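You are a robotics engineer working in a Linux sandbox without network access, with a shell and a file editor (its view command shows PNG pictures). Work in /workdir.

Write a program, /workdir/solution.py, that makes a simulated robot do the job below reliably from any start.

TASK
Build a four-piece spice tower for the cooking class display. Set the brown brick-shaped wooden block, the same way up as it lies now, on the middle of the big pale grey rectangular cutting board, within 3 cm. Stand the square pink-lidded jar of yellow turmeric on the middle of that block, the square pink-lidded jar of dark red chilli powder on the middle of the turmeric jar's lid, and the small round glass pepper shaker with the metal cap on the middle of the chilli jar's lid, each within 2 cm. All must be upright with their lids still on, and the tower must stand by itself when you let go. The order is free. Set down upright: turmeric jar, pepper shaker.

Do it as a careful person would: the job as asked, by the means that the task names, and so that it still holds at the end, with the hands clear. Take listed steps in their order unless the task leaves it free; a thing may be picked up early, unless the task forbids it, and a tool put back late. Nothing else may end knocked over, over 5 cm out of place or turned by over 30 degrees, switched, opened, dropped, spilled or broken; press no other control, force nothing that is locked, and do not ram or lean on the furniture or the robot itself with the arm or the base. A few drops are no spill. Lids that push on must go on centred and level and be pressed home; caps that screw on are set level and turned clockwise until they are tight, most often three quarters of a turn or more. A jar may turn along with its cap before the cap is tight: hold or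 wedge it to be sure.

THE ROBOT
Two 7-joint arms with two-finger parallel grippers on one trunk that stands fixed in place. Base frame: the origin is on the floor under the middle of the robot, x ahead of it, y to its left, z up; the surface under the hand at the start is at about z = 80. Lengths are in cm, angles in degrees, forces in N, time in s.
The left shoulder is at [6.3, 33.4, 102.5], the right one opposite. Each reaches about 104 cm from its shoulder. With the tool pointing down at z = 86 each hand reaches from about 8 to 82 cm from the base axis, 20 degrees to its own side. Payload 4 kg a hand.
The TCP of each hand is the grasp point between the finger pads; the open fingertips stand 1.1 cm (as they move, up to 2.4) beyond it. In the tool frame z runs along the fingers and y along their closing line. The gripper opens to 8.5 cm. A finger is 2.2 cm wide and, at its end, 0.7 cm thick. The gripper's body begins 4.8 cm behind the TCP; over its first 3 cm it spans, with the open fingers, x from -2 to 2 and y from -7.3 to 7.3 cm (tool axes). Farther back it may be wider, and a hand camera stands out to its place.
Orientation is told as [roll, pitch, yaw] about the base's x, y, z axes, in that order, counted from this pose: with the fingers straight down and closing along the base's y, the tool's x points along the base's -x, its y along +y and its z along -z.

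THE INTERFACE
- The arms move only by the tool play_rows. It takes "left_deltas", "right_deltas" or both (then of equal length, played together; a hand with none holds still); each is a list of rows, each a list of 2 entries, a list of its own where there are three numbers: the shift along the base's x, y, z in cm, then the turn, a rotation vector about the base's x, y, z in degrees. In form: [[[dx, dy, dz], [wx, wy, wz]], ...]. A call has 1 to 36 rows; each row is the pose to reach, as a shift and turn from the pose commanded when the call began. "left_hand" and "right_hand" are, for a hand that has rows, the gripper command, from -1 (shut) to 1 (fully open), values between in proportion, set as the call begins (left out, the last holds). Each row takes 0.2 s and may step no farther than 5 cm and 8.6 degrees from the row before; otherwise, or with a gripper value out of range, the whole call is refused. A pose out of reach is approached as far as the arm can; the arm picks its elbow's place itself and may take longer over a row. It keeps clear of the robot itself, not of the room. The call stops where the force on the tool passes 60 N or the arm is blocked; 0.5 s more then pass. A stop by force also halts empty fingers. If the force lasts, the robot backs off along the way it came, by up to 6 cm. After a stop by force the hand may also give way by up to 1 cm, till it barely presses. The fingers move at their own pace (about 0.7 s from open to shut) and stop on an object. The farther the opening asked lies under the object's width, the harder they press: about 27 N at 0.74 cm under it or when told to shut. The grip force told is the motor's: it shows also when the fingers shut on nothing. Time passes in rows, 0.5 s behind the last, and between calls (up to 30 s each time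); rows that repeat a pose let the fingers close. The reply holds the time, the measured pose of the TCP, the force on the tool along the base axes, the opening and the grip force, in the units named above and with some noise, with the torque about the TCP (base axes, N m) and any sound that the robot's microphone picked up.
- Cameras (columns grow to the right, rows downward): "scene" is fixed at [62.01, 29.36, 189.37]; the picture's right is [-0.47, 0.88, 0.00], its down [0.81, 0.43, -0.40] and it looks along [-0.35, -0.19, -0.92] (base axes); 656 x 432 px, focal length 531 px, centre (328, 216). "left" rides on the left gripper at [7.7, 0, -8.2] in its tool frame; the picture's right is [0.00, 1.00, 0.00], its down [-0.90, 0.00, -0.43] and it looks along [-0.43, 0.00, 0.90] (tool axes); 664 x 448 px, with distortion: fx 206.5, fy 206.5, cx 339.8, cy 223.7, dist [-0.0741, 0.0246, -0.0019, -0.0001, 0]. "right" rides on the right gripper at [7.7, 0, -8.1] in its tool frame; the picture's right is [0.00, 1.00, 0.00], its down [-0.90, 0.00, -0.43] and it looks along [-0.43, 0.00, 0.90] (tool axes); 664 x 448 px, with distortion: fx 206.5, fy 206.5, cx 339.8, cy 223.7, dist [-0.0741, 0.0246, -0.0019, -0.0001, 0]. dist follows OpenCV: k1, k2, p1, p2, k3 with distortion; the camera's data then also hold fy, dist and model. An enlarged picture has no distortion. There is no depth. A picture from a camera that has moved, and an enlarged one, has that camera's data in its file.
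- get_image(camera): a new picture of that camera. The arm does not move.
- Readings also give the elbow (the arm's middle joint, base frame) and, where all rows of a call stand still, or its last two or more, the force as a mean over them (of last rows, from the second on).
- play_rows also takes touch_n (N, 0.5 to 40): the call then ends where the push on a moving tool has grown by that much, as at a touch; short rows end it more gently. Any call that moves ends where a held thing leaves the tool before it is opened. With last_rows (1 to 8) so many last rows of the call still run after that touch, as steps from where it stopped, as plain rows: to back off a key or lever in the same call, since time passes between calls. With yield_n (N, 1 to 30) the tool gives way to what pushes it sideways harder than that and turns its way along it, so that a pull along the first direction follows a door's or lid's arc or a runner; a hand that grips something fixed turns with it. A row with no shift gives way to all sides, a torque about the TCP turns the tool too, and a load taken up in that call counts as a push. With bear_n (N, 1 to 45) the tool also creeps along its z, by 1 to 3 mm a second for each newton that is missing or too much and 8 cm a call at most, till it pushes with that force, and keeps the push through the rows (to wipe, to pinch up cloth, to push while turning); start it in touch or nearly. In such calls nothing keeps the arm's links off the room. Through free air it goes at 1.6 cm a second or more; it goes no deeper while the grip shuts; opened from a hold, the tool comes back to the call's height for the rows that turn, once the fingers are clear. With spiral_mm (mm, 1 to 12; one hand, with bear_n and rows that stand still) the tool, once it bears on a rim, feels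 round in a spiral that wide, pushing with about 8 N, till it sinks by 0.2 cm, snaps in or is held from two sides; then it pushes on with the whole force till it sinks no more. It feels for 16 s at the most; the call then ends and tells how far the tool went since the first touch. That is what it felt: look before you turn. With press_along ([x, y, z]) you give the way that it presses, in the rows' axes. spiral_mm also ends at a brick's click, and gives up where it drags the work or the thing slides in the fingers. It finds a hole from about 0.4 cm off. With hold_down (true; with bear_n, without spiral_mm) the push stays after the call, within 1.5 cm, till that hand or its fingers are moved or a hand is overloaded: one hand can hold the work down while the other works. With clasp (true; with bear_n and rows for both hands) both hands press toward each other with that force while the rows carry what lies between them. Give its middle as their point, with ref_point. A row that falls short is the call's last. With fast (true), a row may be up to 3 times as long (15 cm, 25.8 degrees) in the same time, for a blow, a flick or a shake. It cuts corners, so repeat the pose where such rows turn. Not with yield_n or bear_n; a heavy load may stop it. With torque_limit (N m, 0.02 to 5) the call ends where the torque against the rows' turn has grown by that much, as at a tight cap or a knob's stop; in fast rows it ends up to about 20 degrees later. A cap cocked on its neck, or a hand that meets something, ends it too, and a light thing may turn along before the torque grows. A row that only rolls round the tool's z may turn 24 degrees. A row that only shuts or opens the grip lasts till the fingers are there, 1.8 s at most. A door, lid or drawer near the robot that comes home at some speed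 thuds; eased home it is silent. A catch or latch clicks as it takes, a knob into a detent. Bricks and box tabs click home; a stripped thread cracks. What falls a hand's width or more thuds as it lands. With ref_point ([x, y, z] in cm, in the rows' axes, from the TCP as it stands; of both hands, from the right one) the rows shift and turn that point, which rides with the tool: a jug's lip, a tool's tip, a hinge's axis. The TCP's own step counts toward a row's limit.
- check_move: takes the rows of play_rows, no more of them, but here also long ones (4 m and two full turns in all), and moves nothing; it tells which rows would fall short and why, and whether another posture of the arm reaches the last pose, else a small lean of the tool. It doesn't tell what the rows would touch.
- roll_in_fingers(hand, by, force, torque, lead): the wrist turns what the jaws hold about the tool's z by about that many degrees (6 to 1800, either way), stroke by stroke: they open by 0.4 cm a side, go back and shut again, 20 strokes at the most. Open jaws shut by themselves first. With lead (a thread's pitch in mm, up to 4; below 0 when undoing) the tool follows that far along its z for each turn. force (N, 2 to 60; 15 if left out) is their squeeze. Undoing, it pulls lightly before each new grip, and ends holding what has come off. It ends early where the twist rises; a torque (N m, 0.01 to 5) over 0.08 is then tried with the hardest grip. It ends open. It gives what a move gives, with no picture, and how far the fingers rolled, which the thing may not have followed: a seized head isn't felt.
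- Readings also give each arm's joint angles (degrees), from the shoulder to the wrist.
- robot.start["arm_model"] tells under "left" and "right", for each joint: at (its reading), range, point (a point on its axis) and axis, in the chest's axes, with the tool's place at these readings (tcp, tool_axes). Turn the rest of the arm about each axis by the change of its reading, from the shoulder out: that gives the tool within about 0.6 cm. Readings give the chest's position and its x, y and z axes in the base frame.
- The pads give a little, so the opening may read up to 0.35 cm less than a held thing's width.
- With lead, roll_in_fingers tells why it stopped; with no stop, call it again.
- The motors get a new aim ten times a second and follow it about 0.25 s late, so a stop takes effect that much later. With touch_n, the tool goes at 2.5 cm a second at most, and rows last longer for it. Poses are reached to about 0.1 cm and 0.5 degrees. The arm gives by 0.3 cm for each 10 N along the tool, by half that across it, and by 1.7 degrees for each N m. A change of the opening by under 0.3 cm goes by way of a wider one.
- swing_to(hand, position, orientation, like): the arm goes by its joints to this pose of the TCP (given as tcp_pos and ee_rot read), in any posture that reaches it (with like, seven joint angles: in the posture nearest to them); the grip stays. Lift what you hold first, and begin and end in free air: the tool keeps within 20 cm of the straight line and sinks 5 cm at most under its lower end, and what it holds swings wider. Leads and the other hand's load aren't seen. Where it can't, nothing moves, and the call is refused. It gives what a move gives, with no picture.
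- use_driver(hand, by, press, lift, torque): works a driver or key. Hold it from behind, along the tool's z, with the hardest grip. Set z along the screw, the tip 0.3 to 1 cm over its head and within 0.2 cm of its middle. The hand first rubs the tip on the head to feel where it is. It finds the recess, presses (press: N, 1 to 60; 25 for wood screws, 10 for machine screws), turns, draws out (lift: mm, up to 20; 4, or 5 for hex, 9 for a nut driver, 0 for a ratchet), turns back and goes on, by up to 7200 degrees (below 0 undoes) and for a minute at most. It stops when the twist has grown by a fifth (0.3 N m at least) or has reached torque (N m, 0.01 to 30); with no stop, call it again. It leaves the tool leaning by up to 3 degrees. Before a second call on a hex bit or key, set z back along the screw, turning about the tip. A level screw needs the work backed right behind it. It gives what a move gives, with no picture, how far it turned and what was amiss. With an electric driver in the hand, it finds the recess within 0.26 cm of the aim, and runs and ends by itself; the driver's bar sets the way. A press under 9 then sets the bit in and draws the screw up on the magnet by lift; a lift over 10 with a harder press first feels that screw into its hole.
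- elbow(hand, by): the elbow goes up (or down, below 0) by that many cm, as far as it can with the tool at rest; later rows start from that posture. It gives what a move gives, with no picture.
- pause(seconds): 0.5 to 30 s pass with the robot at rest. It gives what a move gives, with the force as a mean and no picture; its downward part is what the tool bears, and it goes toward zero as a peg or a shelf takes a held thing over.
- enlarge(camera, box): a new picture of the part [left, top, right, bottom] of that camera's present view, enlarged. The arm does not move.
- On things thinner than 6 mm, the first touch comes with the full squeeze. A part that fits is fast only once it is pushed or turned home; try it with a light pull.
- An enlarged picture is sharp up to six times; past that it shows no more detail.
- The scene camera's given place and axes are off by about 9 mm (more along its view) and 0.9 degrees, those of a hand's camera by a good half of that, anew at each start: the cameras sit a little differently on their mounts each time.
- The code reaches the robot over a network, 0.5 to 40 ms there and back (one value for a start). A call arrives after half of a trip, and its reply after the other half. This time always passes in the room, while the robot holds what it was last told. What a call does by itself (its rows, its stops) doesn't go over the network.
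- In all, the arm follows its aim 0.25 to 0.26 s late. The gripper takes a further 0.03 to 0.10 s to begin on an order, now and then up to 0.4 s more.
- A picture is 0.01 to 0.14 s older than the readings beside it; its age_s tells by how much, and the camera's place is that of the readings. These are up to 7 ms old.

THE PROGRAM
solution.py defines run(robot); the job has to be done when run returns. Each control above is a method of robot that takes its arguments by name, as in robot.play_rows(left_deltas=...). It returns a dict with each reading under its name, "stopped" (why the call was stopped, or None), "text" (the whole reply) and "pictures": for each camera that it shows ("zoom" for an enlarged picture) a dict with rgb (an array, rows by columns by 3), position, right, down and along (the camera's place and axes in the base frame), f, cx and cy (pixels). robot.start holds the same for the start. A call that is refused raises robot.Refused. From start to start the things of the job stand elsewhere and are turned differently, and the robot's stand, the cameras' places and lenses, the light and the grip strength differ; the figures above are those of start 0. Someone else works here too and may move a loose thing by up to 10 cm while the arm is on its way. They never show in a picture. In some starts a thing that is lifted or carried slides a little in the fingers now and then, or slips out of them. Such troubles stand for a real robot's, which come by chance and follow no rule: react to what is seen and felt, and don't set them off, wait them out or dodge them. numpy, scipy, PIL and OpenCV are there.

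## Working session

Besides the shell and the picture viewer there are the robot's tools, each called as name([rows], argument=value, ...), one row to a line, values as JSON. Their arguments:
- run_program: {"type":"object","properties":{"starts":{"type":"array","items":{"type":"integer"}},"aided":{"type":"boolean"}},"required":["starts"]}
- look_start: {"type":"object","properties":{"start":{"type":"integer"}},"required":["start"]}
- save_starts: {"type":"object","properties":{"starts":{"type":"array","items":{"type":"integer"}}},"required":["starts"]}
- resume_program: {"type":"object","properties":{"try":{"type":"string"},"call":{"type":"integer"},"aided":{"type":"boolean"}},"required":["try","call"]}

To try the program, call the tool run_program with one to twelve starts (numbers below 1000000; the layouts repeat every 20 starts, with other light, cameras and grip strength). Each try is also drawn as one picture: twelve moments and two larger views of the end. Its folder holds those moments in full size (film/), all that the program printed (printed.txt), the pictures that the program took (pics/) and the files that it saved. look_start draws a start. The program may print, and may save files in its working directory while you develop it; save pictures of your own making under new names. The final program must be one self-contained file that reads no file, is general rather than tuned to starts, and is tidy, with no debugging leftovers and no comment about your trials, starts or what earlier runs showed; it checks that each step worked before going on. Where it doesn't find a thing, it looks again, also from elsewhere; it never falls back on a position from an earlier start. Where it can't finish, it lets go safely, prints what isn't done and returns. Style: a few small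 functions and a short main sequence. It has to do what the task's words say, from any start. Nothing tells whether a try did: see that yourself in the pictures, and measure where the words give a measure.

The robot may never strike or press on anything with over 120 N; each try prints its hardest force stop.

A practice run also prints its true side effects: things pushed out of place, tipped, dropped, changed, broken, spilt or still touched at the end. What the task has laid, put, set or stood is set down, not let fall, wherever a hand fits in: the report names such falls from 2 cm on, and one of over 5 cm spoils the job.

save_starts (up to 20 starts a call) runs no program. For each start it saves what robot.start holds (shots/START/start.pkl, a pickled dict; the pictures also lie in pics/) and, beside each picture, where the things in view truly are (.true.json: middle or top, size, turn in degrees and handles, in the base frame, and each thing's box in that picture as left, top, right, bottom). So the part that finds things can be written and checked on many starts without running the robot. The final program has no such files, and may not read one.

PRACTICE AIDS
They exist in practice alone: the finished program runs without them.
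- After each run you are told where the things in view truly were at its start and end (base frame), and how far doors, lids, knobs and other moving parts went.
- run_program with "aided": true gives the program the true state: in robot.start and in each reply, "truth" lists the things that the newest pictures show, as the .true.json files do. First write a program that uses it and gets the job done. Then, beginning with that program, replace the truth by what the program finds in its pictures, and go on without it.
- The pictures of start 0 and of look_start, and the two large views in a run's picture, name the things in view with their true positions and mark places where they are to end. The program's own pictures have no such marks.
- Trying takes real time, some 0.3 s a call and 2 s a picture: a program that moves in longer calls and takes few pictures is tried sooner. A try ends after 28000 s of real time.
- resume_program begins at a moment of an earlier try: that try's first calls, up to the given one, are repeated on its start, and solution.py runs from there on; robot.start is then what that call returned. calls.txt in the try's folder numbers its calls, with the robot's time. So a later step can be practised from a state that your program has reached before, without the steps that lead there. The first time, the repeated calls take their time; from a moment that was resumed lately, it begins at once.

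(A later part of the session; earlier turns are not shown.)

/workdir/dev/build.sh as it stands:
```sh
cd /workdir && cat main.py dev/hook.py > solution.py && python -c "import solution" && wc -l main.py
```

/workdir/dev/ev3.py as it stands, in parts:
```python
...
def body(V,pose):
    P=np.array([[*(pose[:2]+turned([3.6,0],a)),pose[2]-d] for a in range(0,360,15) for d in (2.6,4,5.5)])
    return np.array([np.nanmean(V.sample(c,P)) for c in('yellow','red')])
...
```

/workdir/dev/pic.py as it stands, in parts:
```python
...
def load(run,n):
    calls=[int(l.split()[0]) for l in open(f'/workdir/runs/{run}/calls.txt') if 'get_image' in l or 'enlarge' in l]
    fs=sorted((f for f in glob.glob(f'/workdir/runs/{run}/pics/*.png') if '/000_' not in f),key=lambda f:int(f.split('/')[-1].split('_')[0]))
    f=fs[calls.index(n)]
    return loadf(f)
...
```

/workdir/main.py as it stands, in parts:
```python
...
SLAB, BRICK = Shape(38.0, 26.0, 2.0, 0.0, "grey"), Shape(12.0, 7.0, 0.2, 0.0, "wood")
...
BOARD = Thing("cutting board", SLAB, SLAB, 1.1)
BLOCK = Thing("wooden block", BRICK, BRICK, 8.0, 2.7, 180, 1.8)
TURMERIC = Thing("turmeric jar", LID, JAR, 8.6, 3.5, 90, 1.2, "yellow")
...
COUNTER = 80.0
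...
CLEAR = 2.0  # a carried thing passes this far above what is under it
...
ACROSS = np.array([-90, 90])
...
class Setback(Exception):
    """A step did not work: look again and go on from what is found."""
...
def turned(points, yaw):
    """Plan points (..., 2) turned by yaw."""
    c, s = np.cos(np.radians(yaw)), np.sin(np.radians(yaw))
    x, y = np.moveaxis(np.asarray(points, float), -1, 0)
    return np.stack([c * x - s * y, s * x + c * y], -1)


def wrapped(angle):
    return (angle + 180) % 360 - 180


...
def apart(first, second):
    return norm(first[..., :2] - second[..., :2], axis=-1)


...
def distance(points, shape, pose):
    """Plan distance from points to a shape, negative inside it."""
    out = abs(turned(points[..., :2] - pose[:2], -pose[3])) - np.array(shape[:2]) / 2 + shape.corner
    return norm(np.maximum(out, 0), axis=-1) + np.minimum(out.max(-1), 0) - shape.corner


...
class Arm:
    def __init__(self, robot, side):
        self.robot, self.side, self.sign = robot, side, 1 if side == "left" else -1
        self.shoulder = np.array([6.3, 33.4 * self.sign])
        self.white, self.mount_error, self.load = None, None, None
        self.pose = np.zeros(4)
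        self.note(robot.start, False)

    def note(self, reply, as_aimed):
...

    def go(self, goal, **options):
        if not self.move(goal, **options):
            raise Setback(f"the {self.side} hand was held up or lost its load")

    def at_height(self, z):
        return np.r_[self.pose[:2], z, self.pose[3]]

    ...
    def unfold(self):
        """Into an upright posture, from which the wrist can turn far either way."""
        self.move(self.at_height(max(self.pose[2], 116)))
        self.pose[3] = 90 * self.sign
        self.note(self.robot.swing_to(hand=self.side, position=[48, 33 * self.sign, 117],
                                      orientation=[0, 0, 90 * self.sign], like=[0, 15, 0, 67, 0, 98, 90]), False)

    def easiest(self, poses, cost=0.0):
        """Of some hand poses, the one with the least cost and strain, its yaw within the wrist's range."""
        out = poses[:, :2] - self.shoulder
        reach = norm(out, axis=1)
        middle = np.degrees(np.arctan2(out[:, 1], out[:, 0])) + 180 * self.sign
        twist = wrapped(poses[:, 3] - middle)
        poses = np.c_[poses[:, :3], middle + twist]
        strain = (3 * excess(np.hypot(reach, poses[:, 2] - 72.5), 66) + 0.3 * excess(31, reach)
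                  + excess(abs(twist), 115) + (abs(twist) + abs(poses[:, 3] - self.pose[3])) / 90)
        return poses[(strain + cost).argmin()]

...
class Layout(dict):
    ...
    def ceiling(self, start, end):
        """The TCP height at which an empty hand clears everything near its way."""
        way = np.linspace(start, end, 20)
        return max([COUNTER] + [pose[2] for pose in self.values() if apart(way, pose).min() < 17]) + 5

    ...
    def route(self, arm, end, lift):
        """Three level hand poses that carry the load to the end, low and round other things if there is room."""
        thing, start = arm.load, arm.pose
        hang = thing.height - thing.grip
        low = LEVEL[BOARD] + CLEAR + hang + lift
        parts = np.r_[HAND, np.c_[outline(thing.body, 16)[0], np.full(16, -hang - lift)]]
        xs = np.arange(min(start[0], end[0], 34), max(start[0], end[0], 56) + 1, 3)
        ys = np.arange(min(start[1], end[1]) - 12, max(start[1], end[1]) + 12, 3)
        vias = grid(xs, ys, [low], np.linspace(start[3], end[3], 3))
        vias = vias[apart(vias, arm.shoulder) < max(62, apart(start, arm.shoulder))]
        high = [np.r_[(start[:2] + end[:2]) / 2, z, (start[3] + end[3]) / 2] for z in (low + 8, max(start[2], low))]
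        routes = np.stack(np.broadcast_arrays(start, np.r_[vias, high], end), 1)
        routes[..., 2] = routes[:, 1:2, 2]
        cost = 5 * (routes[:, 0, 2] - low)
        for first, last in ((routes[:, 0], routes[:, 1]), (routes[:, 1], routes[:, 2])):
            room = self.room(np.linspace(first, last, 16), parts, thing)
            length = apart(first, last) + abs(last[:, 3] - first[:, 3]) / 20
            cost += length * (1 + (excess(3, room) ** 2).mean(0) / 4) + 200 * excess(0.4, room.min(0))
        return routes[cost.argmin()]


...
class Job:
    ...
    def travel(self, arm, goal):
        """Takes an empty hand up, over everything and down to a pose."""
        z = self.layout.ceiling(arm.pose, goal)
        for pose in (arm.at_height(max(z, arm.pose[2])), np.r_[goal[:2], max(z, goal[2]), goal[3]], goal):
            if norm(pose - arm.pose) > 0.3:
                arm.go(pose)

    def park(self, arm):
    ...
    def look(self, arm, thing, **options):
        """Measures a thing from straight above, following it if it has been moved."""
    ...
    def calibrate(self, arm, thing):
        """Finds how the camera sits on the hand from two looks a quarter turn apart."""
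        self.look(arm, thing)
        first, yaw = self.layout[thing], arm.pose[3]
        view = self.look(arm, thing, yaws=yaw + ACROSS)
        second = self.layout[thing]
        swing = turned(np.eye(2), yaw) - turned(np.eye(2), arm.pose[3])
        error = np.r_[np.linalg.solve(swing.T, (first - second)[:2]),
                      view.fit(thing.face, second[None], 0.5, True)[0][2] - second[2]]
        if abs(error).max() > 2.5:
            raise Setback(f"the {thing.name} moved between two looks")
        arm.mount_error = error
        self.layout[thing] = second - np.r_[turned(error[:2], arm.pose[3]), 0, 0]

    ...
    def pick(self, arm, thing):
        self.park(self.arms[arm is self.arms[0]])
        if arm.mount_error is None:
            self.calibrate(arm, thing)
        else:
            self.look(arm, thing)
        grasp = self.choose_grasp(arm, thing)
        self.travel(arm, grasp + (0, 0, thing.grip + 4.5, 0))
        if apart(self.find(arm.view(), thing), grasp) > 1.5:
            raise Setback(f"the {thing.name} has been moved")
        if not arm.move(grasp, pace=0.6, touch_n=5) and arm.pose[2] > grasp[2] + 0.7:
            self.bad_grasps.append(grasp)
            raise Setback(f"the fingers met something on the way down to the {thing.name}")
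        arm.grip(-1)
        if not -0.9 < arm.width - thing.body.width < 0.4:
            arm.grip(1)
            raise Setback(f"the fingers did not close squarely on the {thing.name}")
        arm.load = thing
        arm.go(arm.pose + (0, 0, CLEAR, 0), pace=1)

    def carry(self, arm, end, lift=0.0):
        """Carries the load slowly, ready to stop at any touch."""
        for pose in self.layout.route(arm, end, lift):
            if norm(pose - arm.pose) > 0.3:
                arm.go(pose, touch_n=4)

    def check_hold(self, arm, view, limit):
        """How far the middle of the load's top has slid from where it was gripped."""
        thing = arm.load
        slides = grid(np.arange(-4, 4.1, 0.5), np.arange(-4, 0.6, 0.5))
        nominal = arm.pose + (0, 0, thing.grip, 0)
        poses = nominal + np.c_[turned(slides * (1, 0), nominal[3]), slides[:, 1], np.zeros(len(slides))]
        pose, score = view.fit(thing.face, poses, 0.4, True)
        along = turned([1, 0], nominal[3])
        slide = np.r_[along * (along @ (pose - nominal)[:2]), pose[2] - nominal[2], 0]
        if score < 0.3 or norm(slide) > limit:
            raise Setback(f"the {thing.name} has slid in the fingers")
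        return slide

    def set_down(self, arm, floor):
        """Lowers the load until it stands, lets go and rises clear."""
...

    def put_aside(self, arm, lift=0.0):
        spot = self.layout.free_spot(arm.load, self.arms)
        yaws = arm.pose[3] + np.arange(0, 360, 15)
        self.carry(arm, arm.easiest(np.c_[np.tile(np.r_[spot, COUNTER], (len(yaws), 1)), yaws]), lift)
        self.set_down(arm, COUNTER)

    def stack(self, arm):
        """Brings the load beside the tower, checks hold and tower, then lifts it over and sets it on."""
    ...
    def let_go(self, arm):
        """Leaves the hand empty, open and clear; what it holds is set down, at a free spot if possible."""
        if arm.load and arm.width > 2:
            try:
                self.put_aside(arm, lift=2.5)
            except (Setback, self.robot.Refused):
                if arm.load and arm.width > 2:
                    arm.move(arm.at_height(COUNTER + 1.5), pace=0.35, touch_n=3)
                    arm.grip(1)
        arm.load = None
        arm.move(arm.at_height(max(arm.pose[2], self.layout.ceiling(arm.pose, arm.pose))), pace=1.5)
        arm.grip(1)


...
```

```bash
cd /workdir && python - <<'E'
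s=open('main.py').read()
a=s.index("        self.note(robot.start, False)\n"); b=s.index("    def go(self, goal")
s=s[:a]+'''        self.note(robot.start)

    def note(self, reply):
        position, angles = (np.array(reply[f"{self.side}_{key}"]) for key in ("tcp_pos", "ee_rot"))
        self.pose = np.r_[position, self.pose[3] + wrapped(angles[2] - self.pose[3])]
        self.lean = np.r_[turned(angles[:2], angles[2]), 0]
        self.width = reply[f"{self.side}_width"]

    def move(self, goal, pace=4.0, **options):
        """Goes straight to a pose; False if a touch, a lost load or the reach ended it early."""
        while True:
            way, start = goal - self.pose, self.pose
            count = int(max(norm(way[:3]) / pace, (abs(way[3]) + norm(self.lean)) / 8)) + 1
            shares = np.arange(1, min(count, 20) + 1) / count
            turns = (Rotation.from_rotvec(np.outer(shares, [0, 0, way[3]]), True)
                     * Rotation.from_rotvec(np.outer(shares / shares[-1], -self.lean), True)).as_rotvec(True)
            rows = np.stack([np.outer(shares, way[:3]), turns], 1).tolist()
            reply = self.robot.play_rows(**{f"{self.side}_deltas": rows}, **options)
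            self.note(reply)
            miss = start + way * shares[-1] - self.pose
            if reply["stopped"] or norm(miss[:3]) > 0.8 or abs(miss[3]) > 4:
                return False
            if count <= 20:
                return True

'''+s[b:]
s=s.replace("like=[0, 15, 0, 67, 0, 98, 90]), False)","like=[0, 15, 0, 67, 0, 98, 90]))")
s=s.replace('''    def easiest(self, poses, cost=0.0):
        """Of some hand poses, the one with the least cost and strain, its yaw within the wrist's range."""
        out = poses[:, :2] - self.shoulder
        reach = norm(out, axis=1)
        middle = np.degrees(np.arctan2(out[:, 1], out[:, 0])) + 180 * self.sign
''','''    def middle_yaw(self, poses):
        """The yaw at which the camera points away from the shoulder and the wrist is in mid range."""
        out = poses[..., :2] - self.shoulder
        return np.degrees(np.arctan2(out[..., 1], out[..., 0])) + 180 * self.sign

    def easiest(self, poses, cost=0.0):
        """Of some hand poses, the one with the least cost and strain, its yaw within the wrist's range."""
        reach, middle = apart(poses, self.shoulder), self.middle_yaw(poses)
''')
s=s.replace("return max([COUNTER] + [pose[2] for pose in self.values() if apart(way, pose).min() < 17]) + 5",
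"return max([COUNTER + TURMERIC.height] + [pose[2] for pose in self.values() if apart(way, pose).min() < 17]) + 4")
s=s.replace("for z in (low + 8, max(start[2], low))]","for z in (low + 8, max(start[2] + CLEAR, low))]")
s=s.replace('''        """Takes an empty hand up, over everything and down to a pose."""
        z = self.layout.ceiling(arm.pose, goal)
        for pose in (arm.at_height(max(z, arm.pose[2])), np.r_[goal[:2], max(z, goal[2]), goal[3]], goal):
            if norm(pose - arm.pose) > 0.3:
                arm.go(pose)
''','''        """Takes an empty hand up, over everything and down to a pose; True if it got there."""
        z = self.layout.ceiling(arm.pose, goal)
        legs = (arm.at_height(max(z, arm.pose[2])), np.r_[goal[:2], max(z, goal[2]), goal[3]], goal)
        return all(norm(pose - arm.pose) < 0.7 or arm.move(pose) for pose in legs)
''')
s=s.replace('''        self.look(arm, thing)
        first, yaw = self.layout[thing], arm.pose[3]
        view = self.look(arm, thing, yaws=yaw + ACROSS)
''','''        middle = arm.middle_yaw(self.layout[thing])
        self.look(arm, thing, yaws=np.array([middle + 45]))
        first, yaw = self.layout[thing], arm.pose[3]
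        view = self.look(arm, thing, yaws=np.array([middle - 45]))
''')
s=s.replace('''        self.travel(arm, grasp + (0, 0, thing.grip + 4.5, 0))
''','''        if not self.travel(arm, grasp + (0, 0, thing.grip + 4, 0)):
            self.bad_grasps.append(grasp)
            raise Setback(f"the {arm.side} hand did not get over the {thing.name}")
''')
s=s.replace('''        arm.load = thing
        arm.go(arm.pose + (0, 0, CLEAR, 0), pace=1)

    def carry(self, arm, end, lift=0.0):
        """Carries the load slowly, ready to stop at any touch."""
        for pose in self.layout.route(arm, end, lift):
            if norm(pose - arm.pose) > 0.3:
                arm.go(pose, touch_n=4)
''','''        arm.load = thing

    def carry(self, arm, end, slid=False):
        """Lifts the load and carries it, ready to stop at any touch; higher if it is known to hang lower."""
        lifted, *legs = self.layout.route(arm, end, 2.5 * slid)
        arm.go(lifted, pace=1)
        if not slid:
            self.check_hold(arm, arm.view(), 1.5)
        for pose in legs:
            if norm(pose - arm.pose) > 0.7:
                arm.go(pose, touch_n=2)
''')
s=s.replace("if score < 0.3 or norm(slide) > limit:","if thing is not BLOCK and (score < 0.25 or norm(slide) > limit):")
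s=s.replace("def put_aside(self, arm, lift=0.0):","def put_aside(self, arm, slid=False):").replace("yaws]), lift)","yaws]), slid)")
s=s.replace('''                self.put_aside(arm, lift=2.5)
''','''                if distance(arm.pose, SLAB, self.layout[BOARD]) > 0.7 * arm.load.body.length:
                    self.set_down(arm, COUNTER)
                else:
                    self.put_aside(arm, slid=True)
''')
open('main.py','w').write(s)
E
sh dev/build.sh; cat > dev/sum.py <<'E'
import sys,glob,re
for f in sorted(glob.glob(f'/workdir/runs/{sys.argv[1]}*/log.txt')):
    L=open(f).read().splitlines(); print('==',f.split('/')[-2],L[-1])
    for i,l in enumerate(L):
        if 'SETBACK' in l or 'Traceback' in l:
            for k in L[max(0,i-int(sys.argv[2]) if len(sys.argv)>2 else i-1):i+1]: print(re.sub(r' q \[.*?\]','',re.sub(r' +',' ',k))[:170])
E
```

```text
574 main.py
```

run_program(starts=[203,205,215,202,207,210,211,212], aided=true)

```text
start 203: the program ran to its end; ended at 888 s after 597 calls; force stops 0; side effects: none; picture: runs/009_start203/film.png
truly, at the start (base frame, cm): wooden display block middle [28.2, -13.1, 84.0], turned 90.0 degrees; board top [38.9, 21.8, 81.1], turned -175.0 degrees; turmeric jar middle [40.0, -27.0, 84.1], turned 90.0 degrees; chilli powder jar middle [65.0, -11.5, 83.5], turned 110.0 degrees; turmeric jar lid middle [40.0, -27.0, 87.6], turned 90.0 degrees; pepper shaker middle [55.0, -31.0, 82.6], turned 90.0 degrees; chilli powder jar lid middle [65.0, -11.5, 86.4], turned 110.0 degrees; shaker lid middle [55.0, -31.0, 84.9], turned 90.0 degrees; plastic board middle [38.9, 21.8, 80.5], turned -175.0 degrees; bamboo tray stand middle [84.8, -4.4, 92.3], turned 130.0 degrees
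truly, at the end (base frame, cm): wooden display block middle [38.6, 22.0, 85.1], turned 95.0 degrees; board top [38.9, 22.0, 81.1], turned -175.0 degrees; turmeric jar middle [38.5, 21.9, 93.2], turned 94.0 degrees; chilli powder jar middle [38.5, 21.8, 101.2], turned -176.0 degrees; turmeric jar lid middle [38.5, 21.9, 96.7], turned 94.0 degrees; pepper shaker middle [54.9, -31.2, 82.6], turned 99.0 degrees; chilli powder jar lid middle [38.5, 21.8, 104.1], turned -176.0 degrees; shaker lid middle [54.9, -31.2, 84.9], turned 99.0 degrees
Setback: the left hand was held up or lost its load.
Setback: the left hand was held up or lost its load.
Setback: the fingers did not close squarely on the wooden block.
Setback: the fingers did not close squarely on the wooden block.
Setback: the left hand was held up or lost its load.
Setback: the left hand was held up or lost its load.
Setback: the pepper shaker has slid in the fingers.
Not in the tower: pepper shaker

start 205: the program ran to its end; ended at 389 s after 193 calls; force stops 0; side effects: none; picture: runs/009_start205/film.png
truly, at the start (base frame, cm): wooden display block middle [58.0, -3.0, 84.0], turned 90.0 degrees; board top [49.6, 33.7, 81.1], turned 150.0 degrees; turmeric jar middle [45.0, -22.0, 84.1], turned 90.0 degrees; chilli powder jar middle [70.0, -6.5, 83.5], turned 110.0 degrees; turmeric jar lid middle [45.0, -22.0, 87.6], turned 90.0 degrees; pepper shaker middle [60.0, -26.0, 82.6], turned 90.0 degrees; chilli powder jar lid middle [70.0, -6.5, 86.4], turned 110.0 degrees; shaker lid middle [60.0, -26.0, 84.9], turned 90.0 degrees; plastic board middle [49.6, 33.7, 80.5], turned 150.0 degrees
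truly, at the end (base frame, cm): wooden display block middle [49.7, 34.6, 85.1], turned 151.0 degrees; board top [49.6, 33.7, 81.1], turned 150.0 degrees; turmeric jar middle [49.4, 34.6, 93.2], turned 61.0 degrees; chilli powder jar middle [48.7, 34.6, 101.2], turned 150.0 degrees; turmeric jar lid middle [49.4, 34.6, 96.7], turned 61.0 degrees; pepper shaker middle [48.5, 34.6, 107.7], turned 86.0 degrees; chilli powder jar lid middle [48.7, 34.6, 104.1], turned 150.0 degrees; shaker lid middle [48.5, 34.6, 110.0], turned 86.0 degrees; plastic board middle [49.6, 33.7, 80.5], turned 150.0 degrees
Setback: the left hand was held up or lost its load.
The tower stands.

start 215: the program ran to its end; ended at 427 s after 244 calls; force stops 0; side effects: none; picture: runs/009_start215/film.png
truly, at the start (base frame, cm): wooden display block middle [28.8, -9.3, 84.0], turned 90.0 degrees; board top [55.8, 35.4, 81.1], turned 15.0 degrees; turmeric jar middle [40.0, -22.0, 84.1], turned 90.0 degrees; chilli powder jar middle [65.0, -6.5, 83.5], turned 110.0 degrees; turmeric jar lid middle [40.0, -22.0, 87.6], turned 90.0 degrees; pepper shaker middle [55.0, -26.0, 82.6], turned 90.0 degrees; chilli powder jar lid middle [65.0, -6.5, 86.4], turned 110.0 degrees; shaker lid middle [55.0, -26.0, 84.9], turned 90.0 degrees
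truly, at the end (base frame, cm): wooden display block middle [54.9, 35.5, 85.1], turned 105.0 degrees; board top [55.8, 35.4, 81.1], turned 15.0 degrees; turmeric jar middle [54.7, 35.4, 93.2], turned 104.0 degrees; chilli powder jar middle [54.3, 35.0, 101.2], turned -166.0 degrees; turmeric jar lid middle [54.7, 35.4, 96.7], turned 104.0 degrees; pepper shaker middle [54.2, 34.8, 107.7], turned 137.0 degrees; chilli powder jar lid middle [54.3, 35.0, 104.1], turned -166.0 degrees; shaker lid middle [54.2, 34.8, 110.0], turned 137.0 degrees
Setback: the left hand was held up or lost its load.
Setback: the right hand was held up or lost its load.
Setback: the turmeric jar has slid in the fingers.
Setback: the right hand was held up or lost its load.
The tower stands.

start 202: the program ran to its end; ended at 293 s after 144 calls; force stops 0; side effects: none; picture: runs/009_start202/film.png
truly, at the start (base frame, cm): wooden display block middle [27.1, -6.7, 84.0], turned 90.0 degrees; board top [37.7, 40.8, 81.1], turned 98.0 degrees; turmeric jar middle [40.0, -27.0, 84.1], turned 90.0 degrees; chilli powder jar middle [65.0, -11.5, 83.5], turned 110.0 degrees; turmeric jar lid middle [40.0, -27.0, 87.6], turned 90.0 degrees; pepper shaker middle [55.0, -31.0, 82.6], turned 90.0 degrees; chilli powder jar lid middle [65.0, -11.5, 86.4], turned 110.0 degrees; shaker lid middle [55.0, -31.0, 84.9], turned 90.0 degrees
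truly, at the end (base frame, cm): wooden display block middle [38.4, 40.5, 85.1], turned 97.0 degrees; board top [37.7, 40.8, 81.1], turned 98.0 degrees; turmeric jar middle [38.2, 40.5, 93.2], turned 96.0 degrees; chilli powder jar middle [38.1, 40.6, 101.2], turned -173.0 degrees; turmeric jar lid middle [38.2, 40.5, 96.7], turned 96.0 degrees; pepper shaker middle [38.1, 40.7, 107.7], turned 126.0 degrees; chilli powder jar lid middle [38.1, 40.6, 104.1], turned -173.0 degrees; shaker lid middle [38.1, 40.7, 110.0], turned 126.0 degrees; plastic board middle [37.7, 40.8, 80.5], turned 98.0 degrees
The tower stands.

start 207: the program ran to its end; ended at 597 s after 317 calls; force stops 0; side effects: none; picture: runs/009_start207/film.png
truly, at the start (base frame, cm): wooden display block middle [24.1, -7.0, 84.0], turned 90.0 degrees; board top [38.2, 46.1, 81.1], turned -81.0 degrees; turmeric jar middle [35.0, -22.0, 84.1], turned 90.0 degrees; chilli powder jar middle [60.0, -6.5, 83.5], turned 110.0 degrees; turmeric jar lid middle [35.0, -22.0, 87.6], turned 90.0 degrees; pepper shaker middle [50.0, -26.0, 82.6], turned 90.0 degrees; chilli powder jar lid middle [60.0, -6.5, 86.4], turned 110.0 degrees; shaker lid middle [50.0, -26.0, 84.9], turned 90.0 degrees; bamboo tray stand middle [79.8, 0.6, 92.3], turned 130.0 degrees
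truly, at the end (base frame, cm): wooden display block middle [37.8, 46.4, 85.1], turned 100.0 degrees; board top [38.2, 46.1, 81.1], turned -81.0 degrees; turmeric jar middle [37.5, 46.4, 93.2], turned 100.0 degrees; chilli powder jar middle [37.6, 46.3, 101.2], turned -79.0 degrees; pepper shaker middle [37.4, 45.9, 107.7], turned 138.0 degrees; chilli powder jar lid middle [37.6, 46.3, 104.1], turned -79.0 degrees; shaker lid middle [37.4, 45.9, 110.0], turned 138.0 degrees; plastic board middle [38.2, 46.1, 80.5], turned -81.0 degrees
Setback: the left hand was held up or lost its load.
Setback: the left hand was held up or lost its load.
Setback: the turmeric jar has slid in the fingers.
Setback: the chilli jar has slid in the fingers.
Setback: the pepper shaker has slid in the fingers.
Setback: the pepper shaker has slid in the fingers.
The tower stands.

start 210: the program ran to its end; ended at 293 s after 192 calls; force stops 0; side effects: none; picture: runs/009_start210/film.png
truly, at the start (base frame, cm): wooden display block middle [51.3, 5.9, 84.0], turned 90.0 degrees; board top [44.2, 33.5, 81.1], turned 12.0 degrees; turmeric jar middle [40.0, -17.0, 84.1], turned 90.0 degrees; chilli powder jar middle [65.0, -1.5, 83.5], turned 110.0 degrees; turmeric jar lid middle [40.0, -17.0, 87.6], turned 90.0 degrees; pepper shaker middle [55.0, -21.0, 82.6], turned 90.0 degrees; chilli powder jar lid middle [65.0, -1.5, 86.4], turned 110.0 degrees; shaker lid middle [55.0, -21.0, 84.9], turned 90.0 degrees; plastic board middle [44.2, 33.5, 80.5], turned 12.0 degrees
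truly, at the end (base frame, cm): wooden display block middle [51.3, 5.9, 84.0], turned 90.0 degrees; board top [44.2, 33.5, 81.1], turned 12.0 degrees; turmeric jar middle [40.0, -17.0, 84.1], turned 90.0 degrees; chilli powder jar middle [65.0, -1.5, 83.5], turned 110.0 degrees; turmeric jar lid middle [40.0, -17.0, 87.6], turned 90.0 degrees; pepper shaker middle [55.0, -21.0, 82.6], turned 90.0 degrees; chilli powder jar lid middle [65.0, -1.5, 86.4], turned 110.0 degrees; plastic board middle [44.2, 33.5, 80.5], turned 12.0 degrees
Setback: the wooden block is not where it was.
Setback: the wooden block is not where it was.
Setback: the wooden block is not where it was.
Setback: the wooden block is not where it was.
Setback: the wooden block is not where it was.
Setback: the wooden block is not where it was.
Setback: the wooden block is not where it was.
Setback: the wooden block is not where it was.
Setback: the wooden block is not where it was.
Setback: the wooden block is not where it was.
Setback: the wooden block is not where it was.
Not in the tower: wooden block, turmeric jar, chilli jar, pepper shaker

start 211: the program ran to its end; ended at 282 s after 146 calls; force stops 0; side effects: none; picture: runs/009_start211/film.png
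truly, at the start (base frame, cm): wooden display block middle [29.1, -16.5, 84.0], turned 90.0 degrees; board top [43.2, 27.4, 81.1], turned -28.0 degrees; turmeric jar middle [40.0, -22.0, 84.1], turned 90.0 degrees; chilli powder jar middle [65.0, -6.5, 83.5], turned 110.0 degrees; turmeric jar lid middle [40.0, -22.0, 87.6], turned 90.0 degrees; pepper shaker middle [55.0, -26.0, 82.6], turned 90.0 degrees; chilli powder jar lid middle [65.0, -6.5, 86.4], turned 110.0 degrees; shaker lid middle [55.0, -26.0, 84.9], turned 90.0 degrees; bamboo tray stand middle [84.8, 0.6, 92.3], turned 130.0 degrees; plastic board middle [43.2, 27.4, 80.5], turned -28.0 degrees
truly, at the end (base frame, cm): wooden display block middle [44.3, 28.1, 85.1], turned 152.0 degrees; board top [43.2, 27.4, 81.1], turned -28.0 degrees; turmeric jar middle [44.5, 28.2, 93.2], turned 62.0 degrees; chilli powder jar middle [44.4, 28.6, 101.2], turned 152.0 degrees; turmeric jar lid middle [44.5, 28.2, 96.7], turned 62.0 degrees; pepper shaker middle [44.6, 28.5, 107.7], turned 92.0 degrees; chilli powder jar lid middle [44.4, 28.6, 104.1], turned 152.0 degrees; shaker lid middle [44.6, 28.5, 110.0], turned 92.0 degrees
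The tower stands.

start 212: the program ran to its end; ended at 469 s after 268 calls; force stops 0; side effects: none; picture: runs/009_start212/film.png
truly, at the start (base frame, cm): wooden display block middle [26.6, 4.6, 84.0], turned 90.0 degrees; board top [39.7, 35.4, 81.1], turned -118.0 degrees; turmeric jar middle [35.0, -17.0, 84.1], turned 90.0 degrees; chilli powder jar middle [60.0, -1.5, 83.5], turned 110.0 degrees; turmeric jar lid middle [35.0, -17.0, 87.6], turned 90.0 degrees; pepper shaker middle [50.0, -21.0, 82.6], turned 90.0 degrees; chilli powder jar lid middle [60.0, -1.5, 86.4], turned 110.0 degrees; shaker lid middle [50.0, -21.0, 84.9], turned 90.0 degrees; plastic board middle [39.7, 35.4, 80.5], turned -118.0 degrees; bamboo tray stand middle [79.8, 5.6, 92.3], turned 130.0 degrees
truly, at the end (base frame, cm): wooden display block middle [38.9, 34.7, 85.1], turned 153.0 degrees; board top [39.7, 35.4, 81.1], turned -118.0 degrees; turmeric jar middle [39.1, 34.7, 93.2], turned 153.0 degrees; chilli powder jar middle [38.7, 34.9, 101.2], turned 154.0 degrees; turmeric jar lid middle [39.1, 34.7, 96.7], turned 153.0 degrees; pepper shaker middle [38.8, 35.2, 107.7], turned 102.0 degrees; chilli powder jar lid middle [38.7, 34.9, 104.1], turned 154.0 degrees; shaker lid middle [38.8, 35.2, 110.0], turned 102.0 degrees; plastic board middle [39.7, 35.4, 80.5], turned -118.0 degrees
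Setback: the turmeric jar has slid in the fingers.
Setback: the turmeric jar has slid in the fingers.
Setback: the turmeric jar has slid in the fingers.
Setback: the turmeric jar has slid in the fingers.
Setback: the turmeric jar has slid in the fingers.
The tower stands.
```

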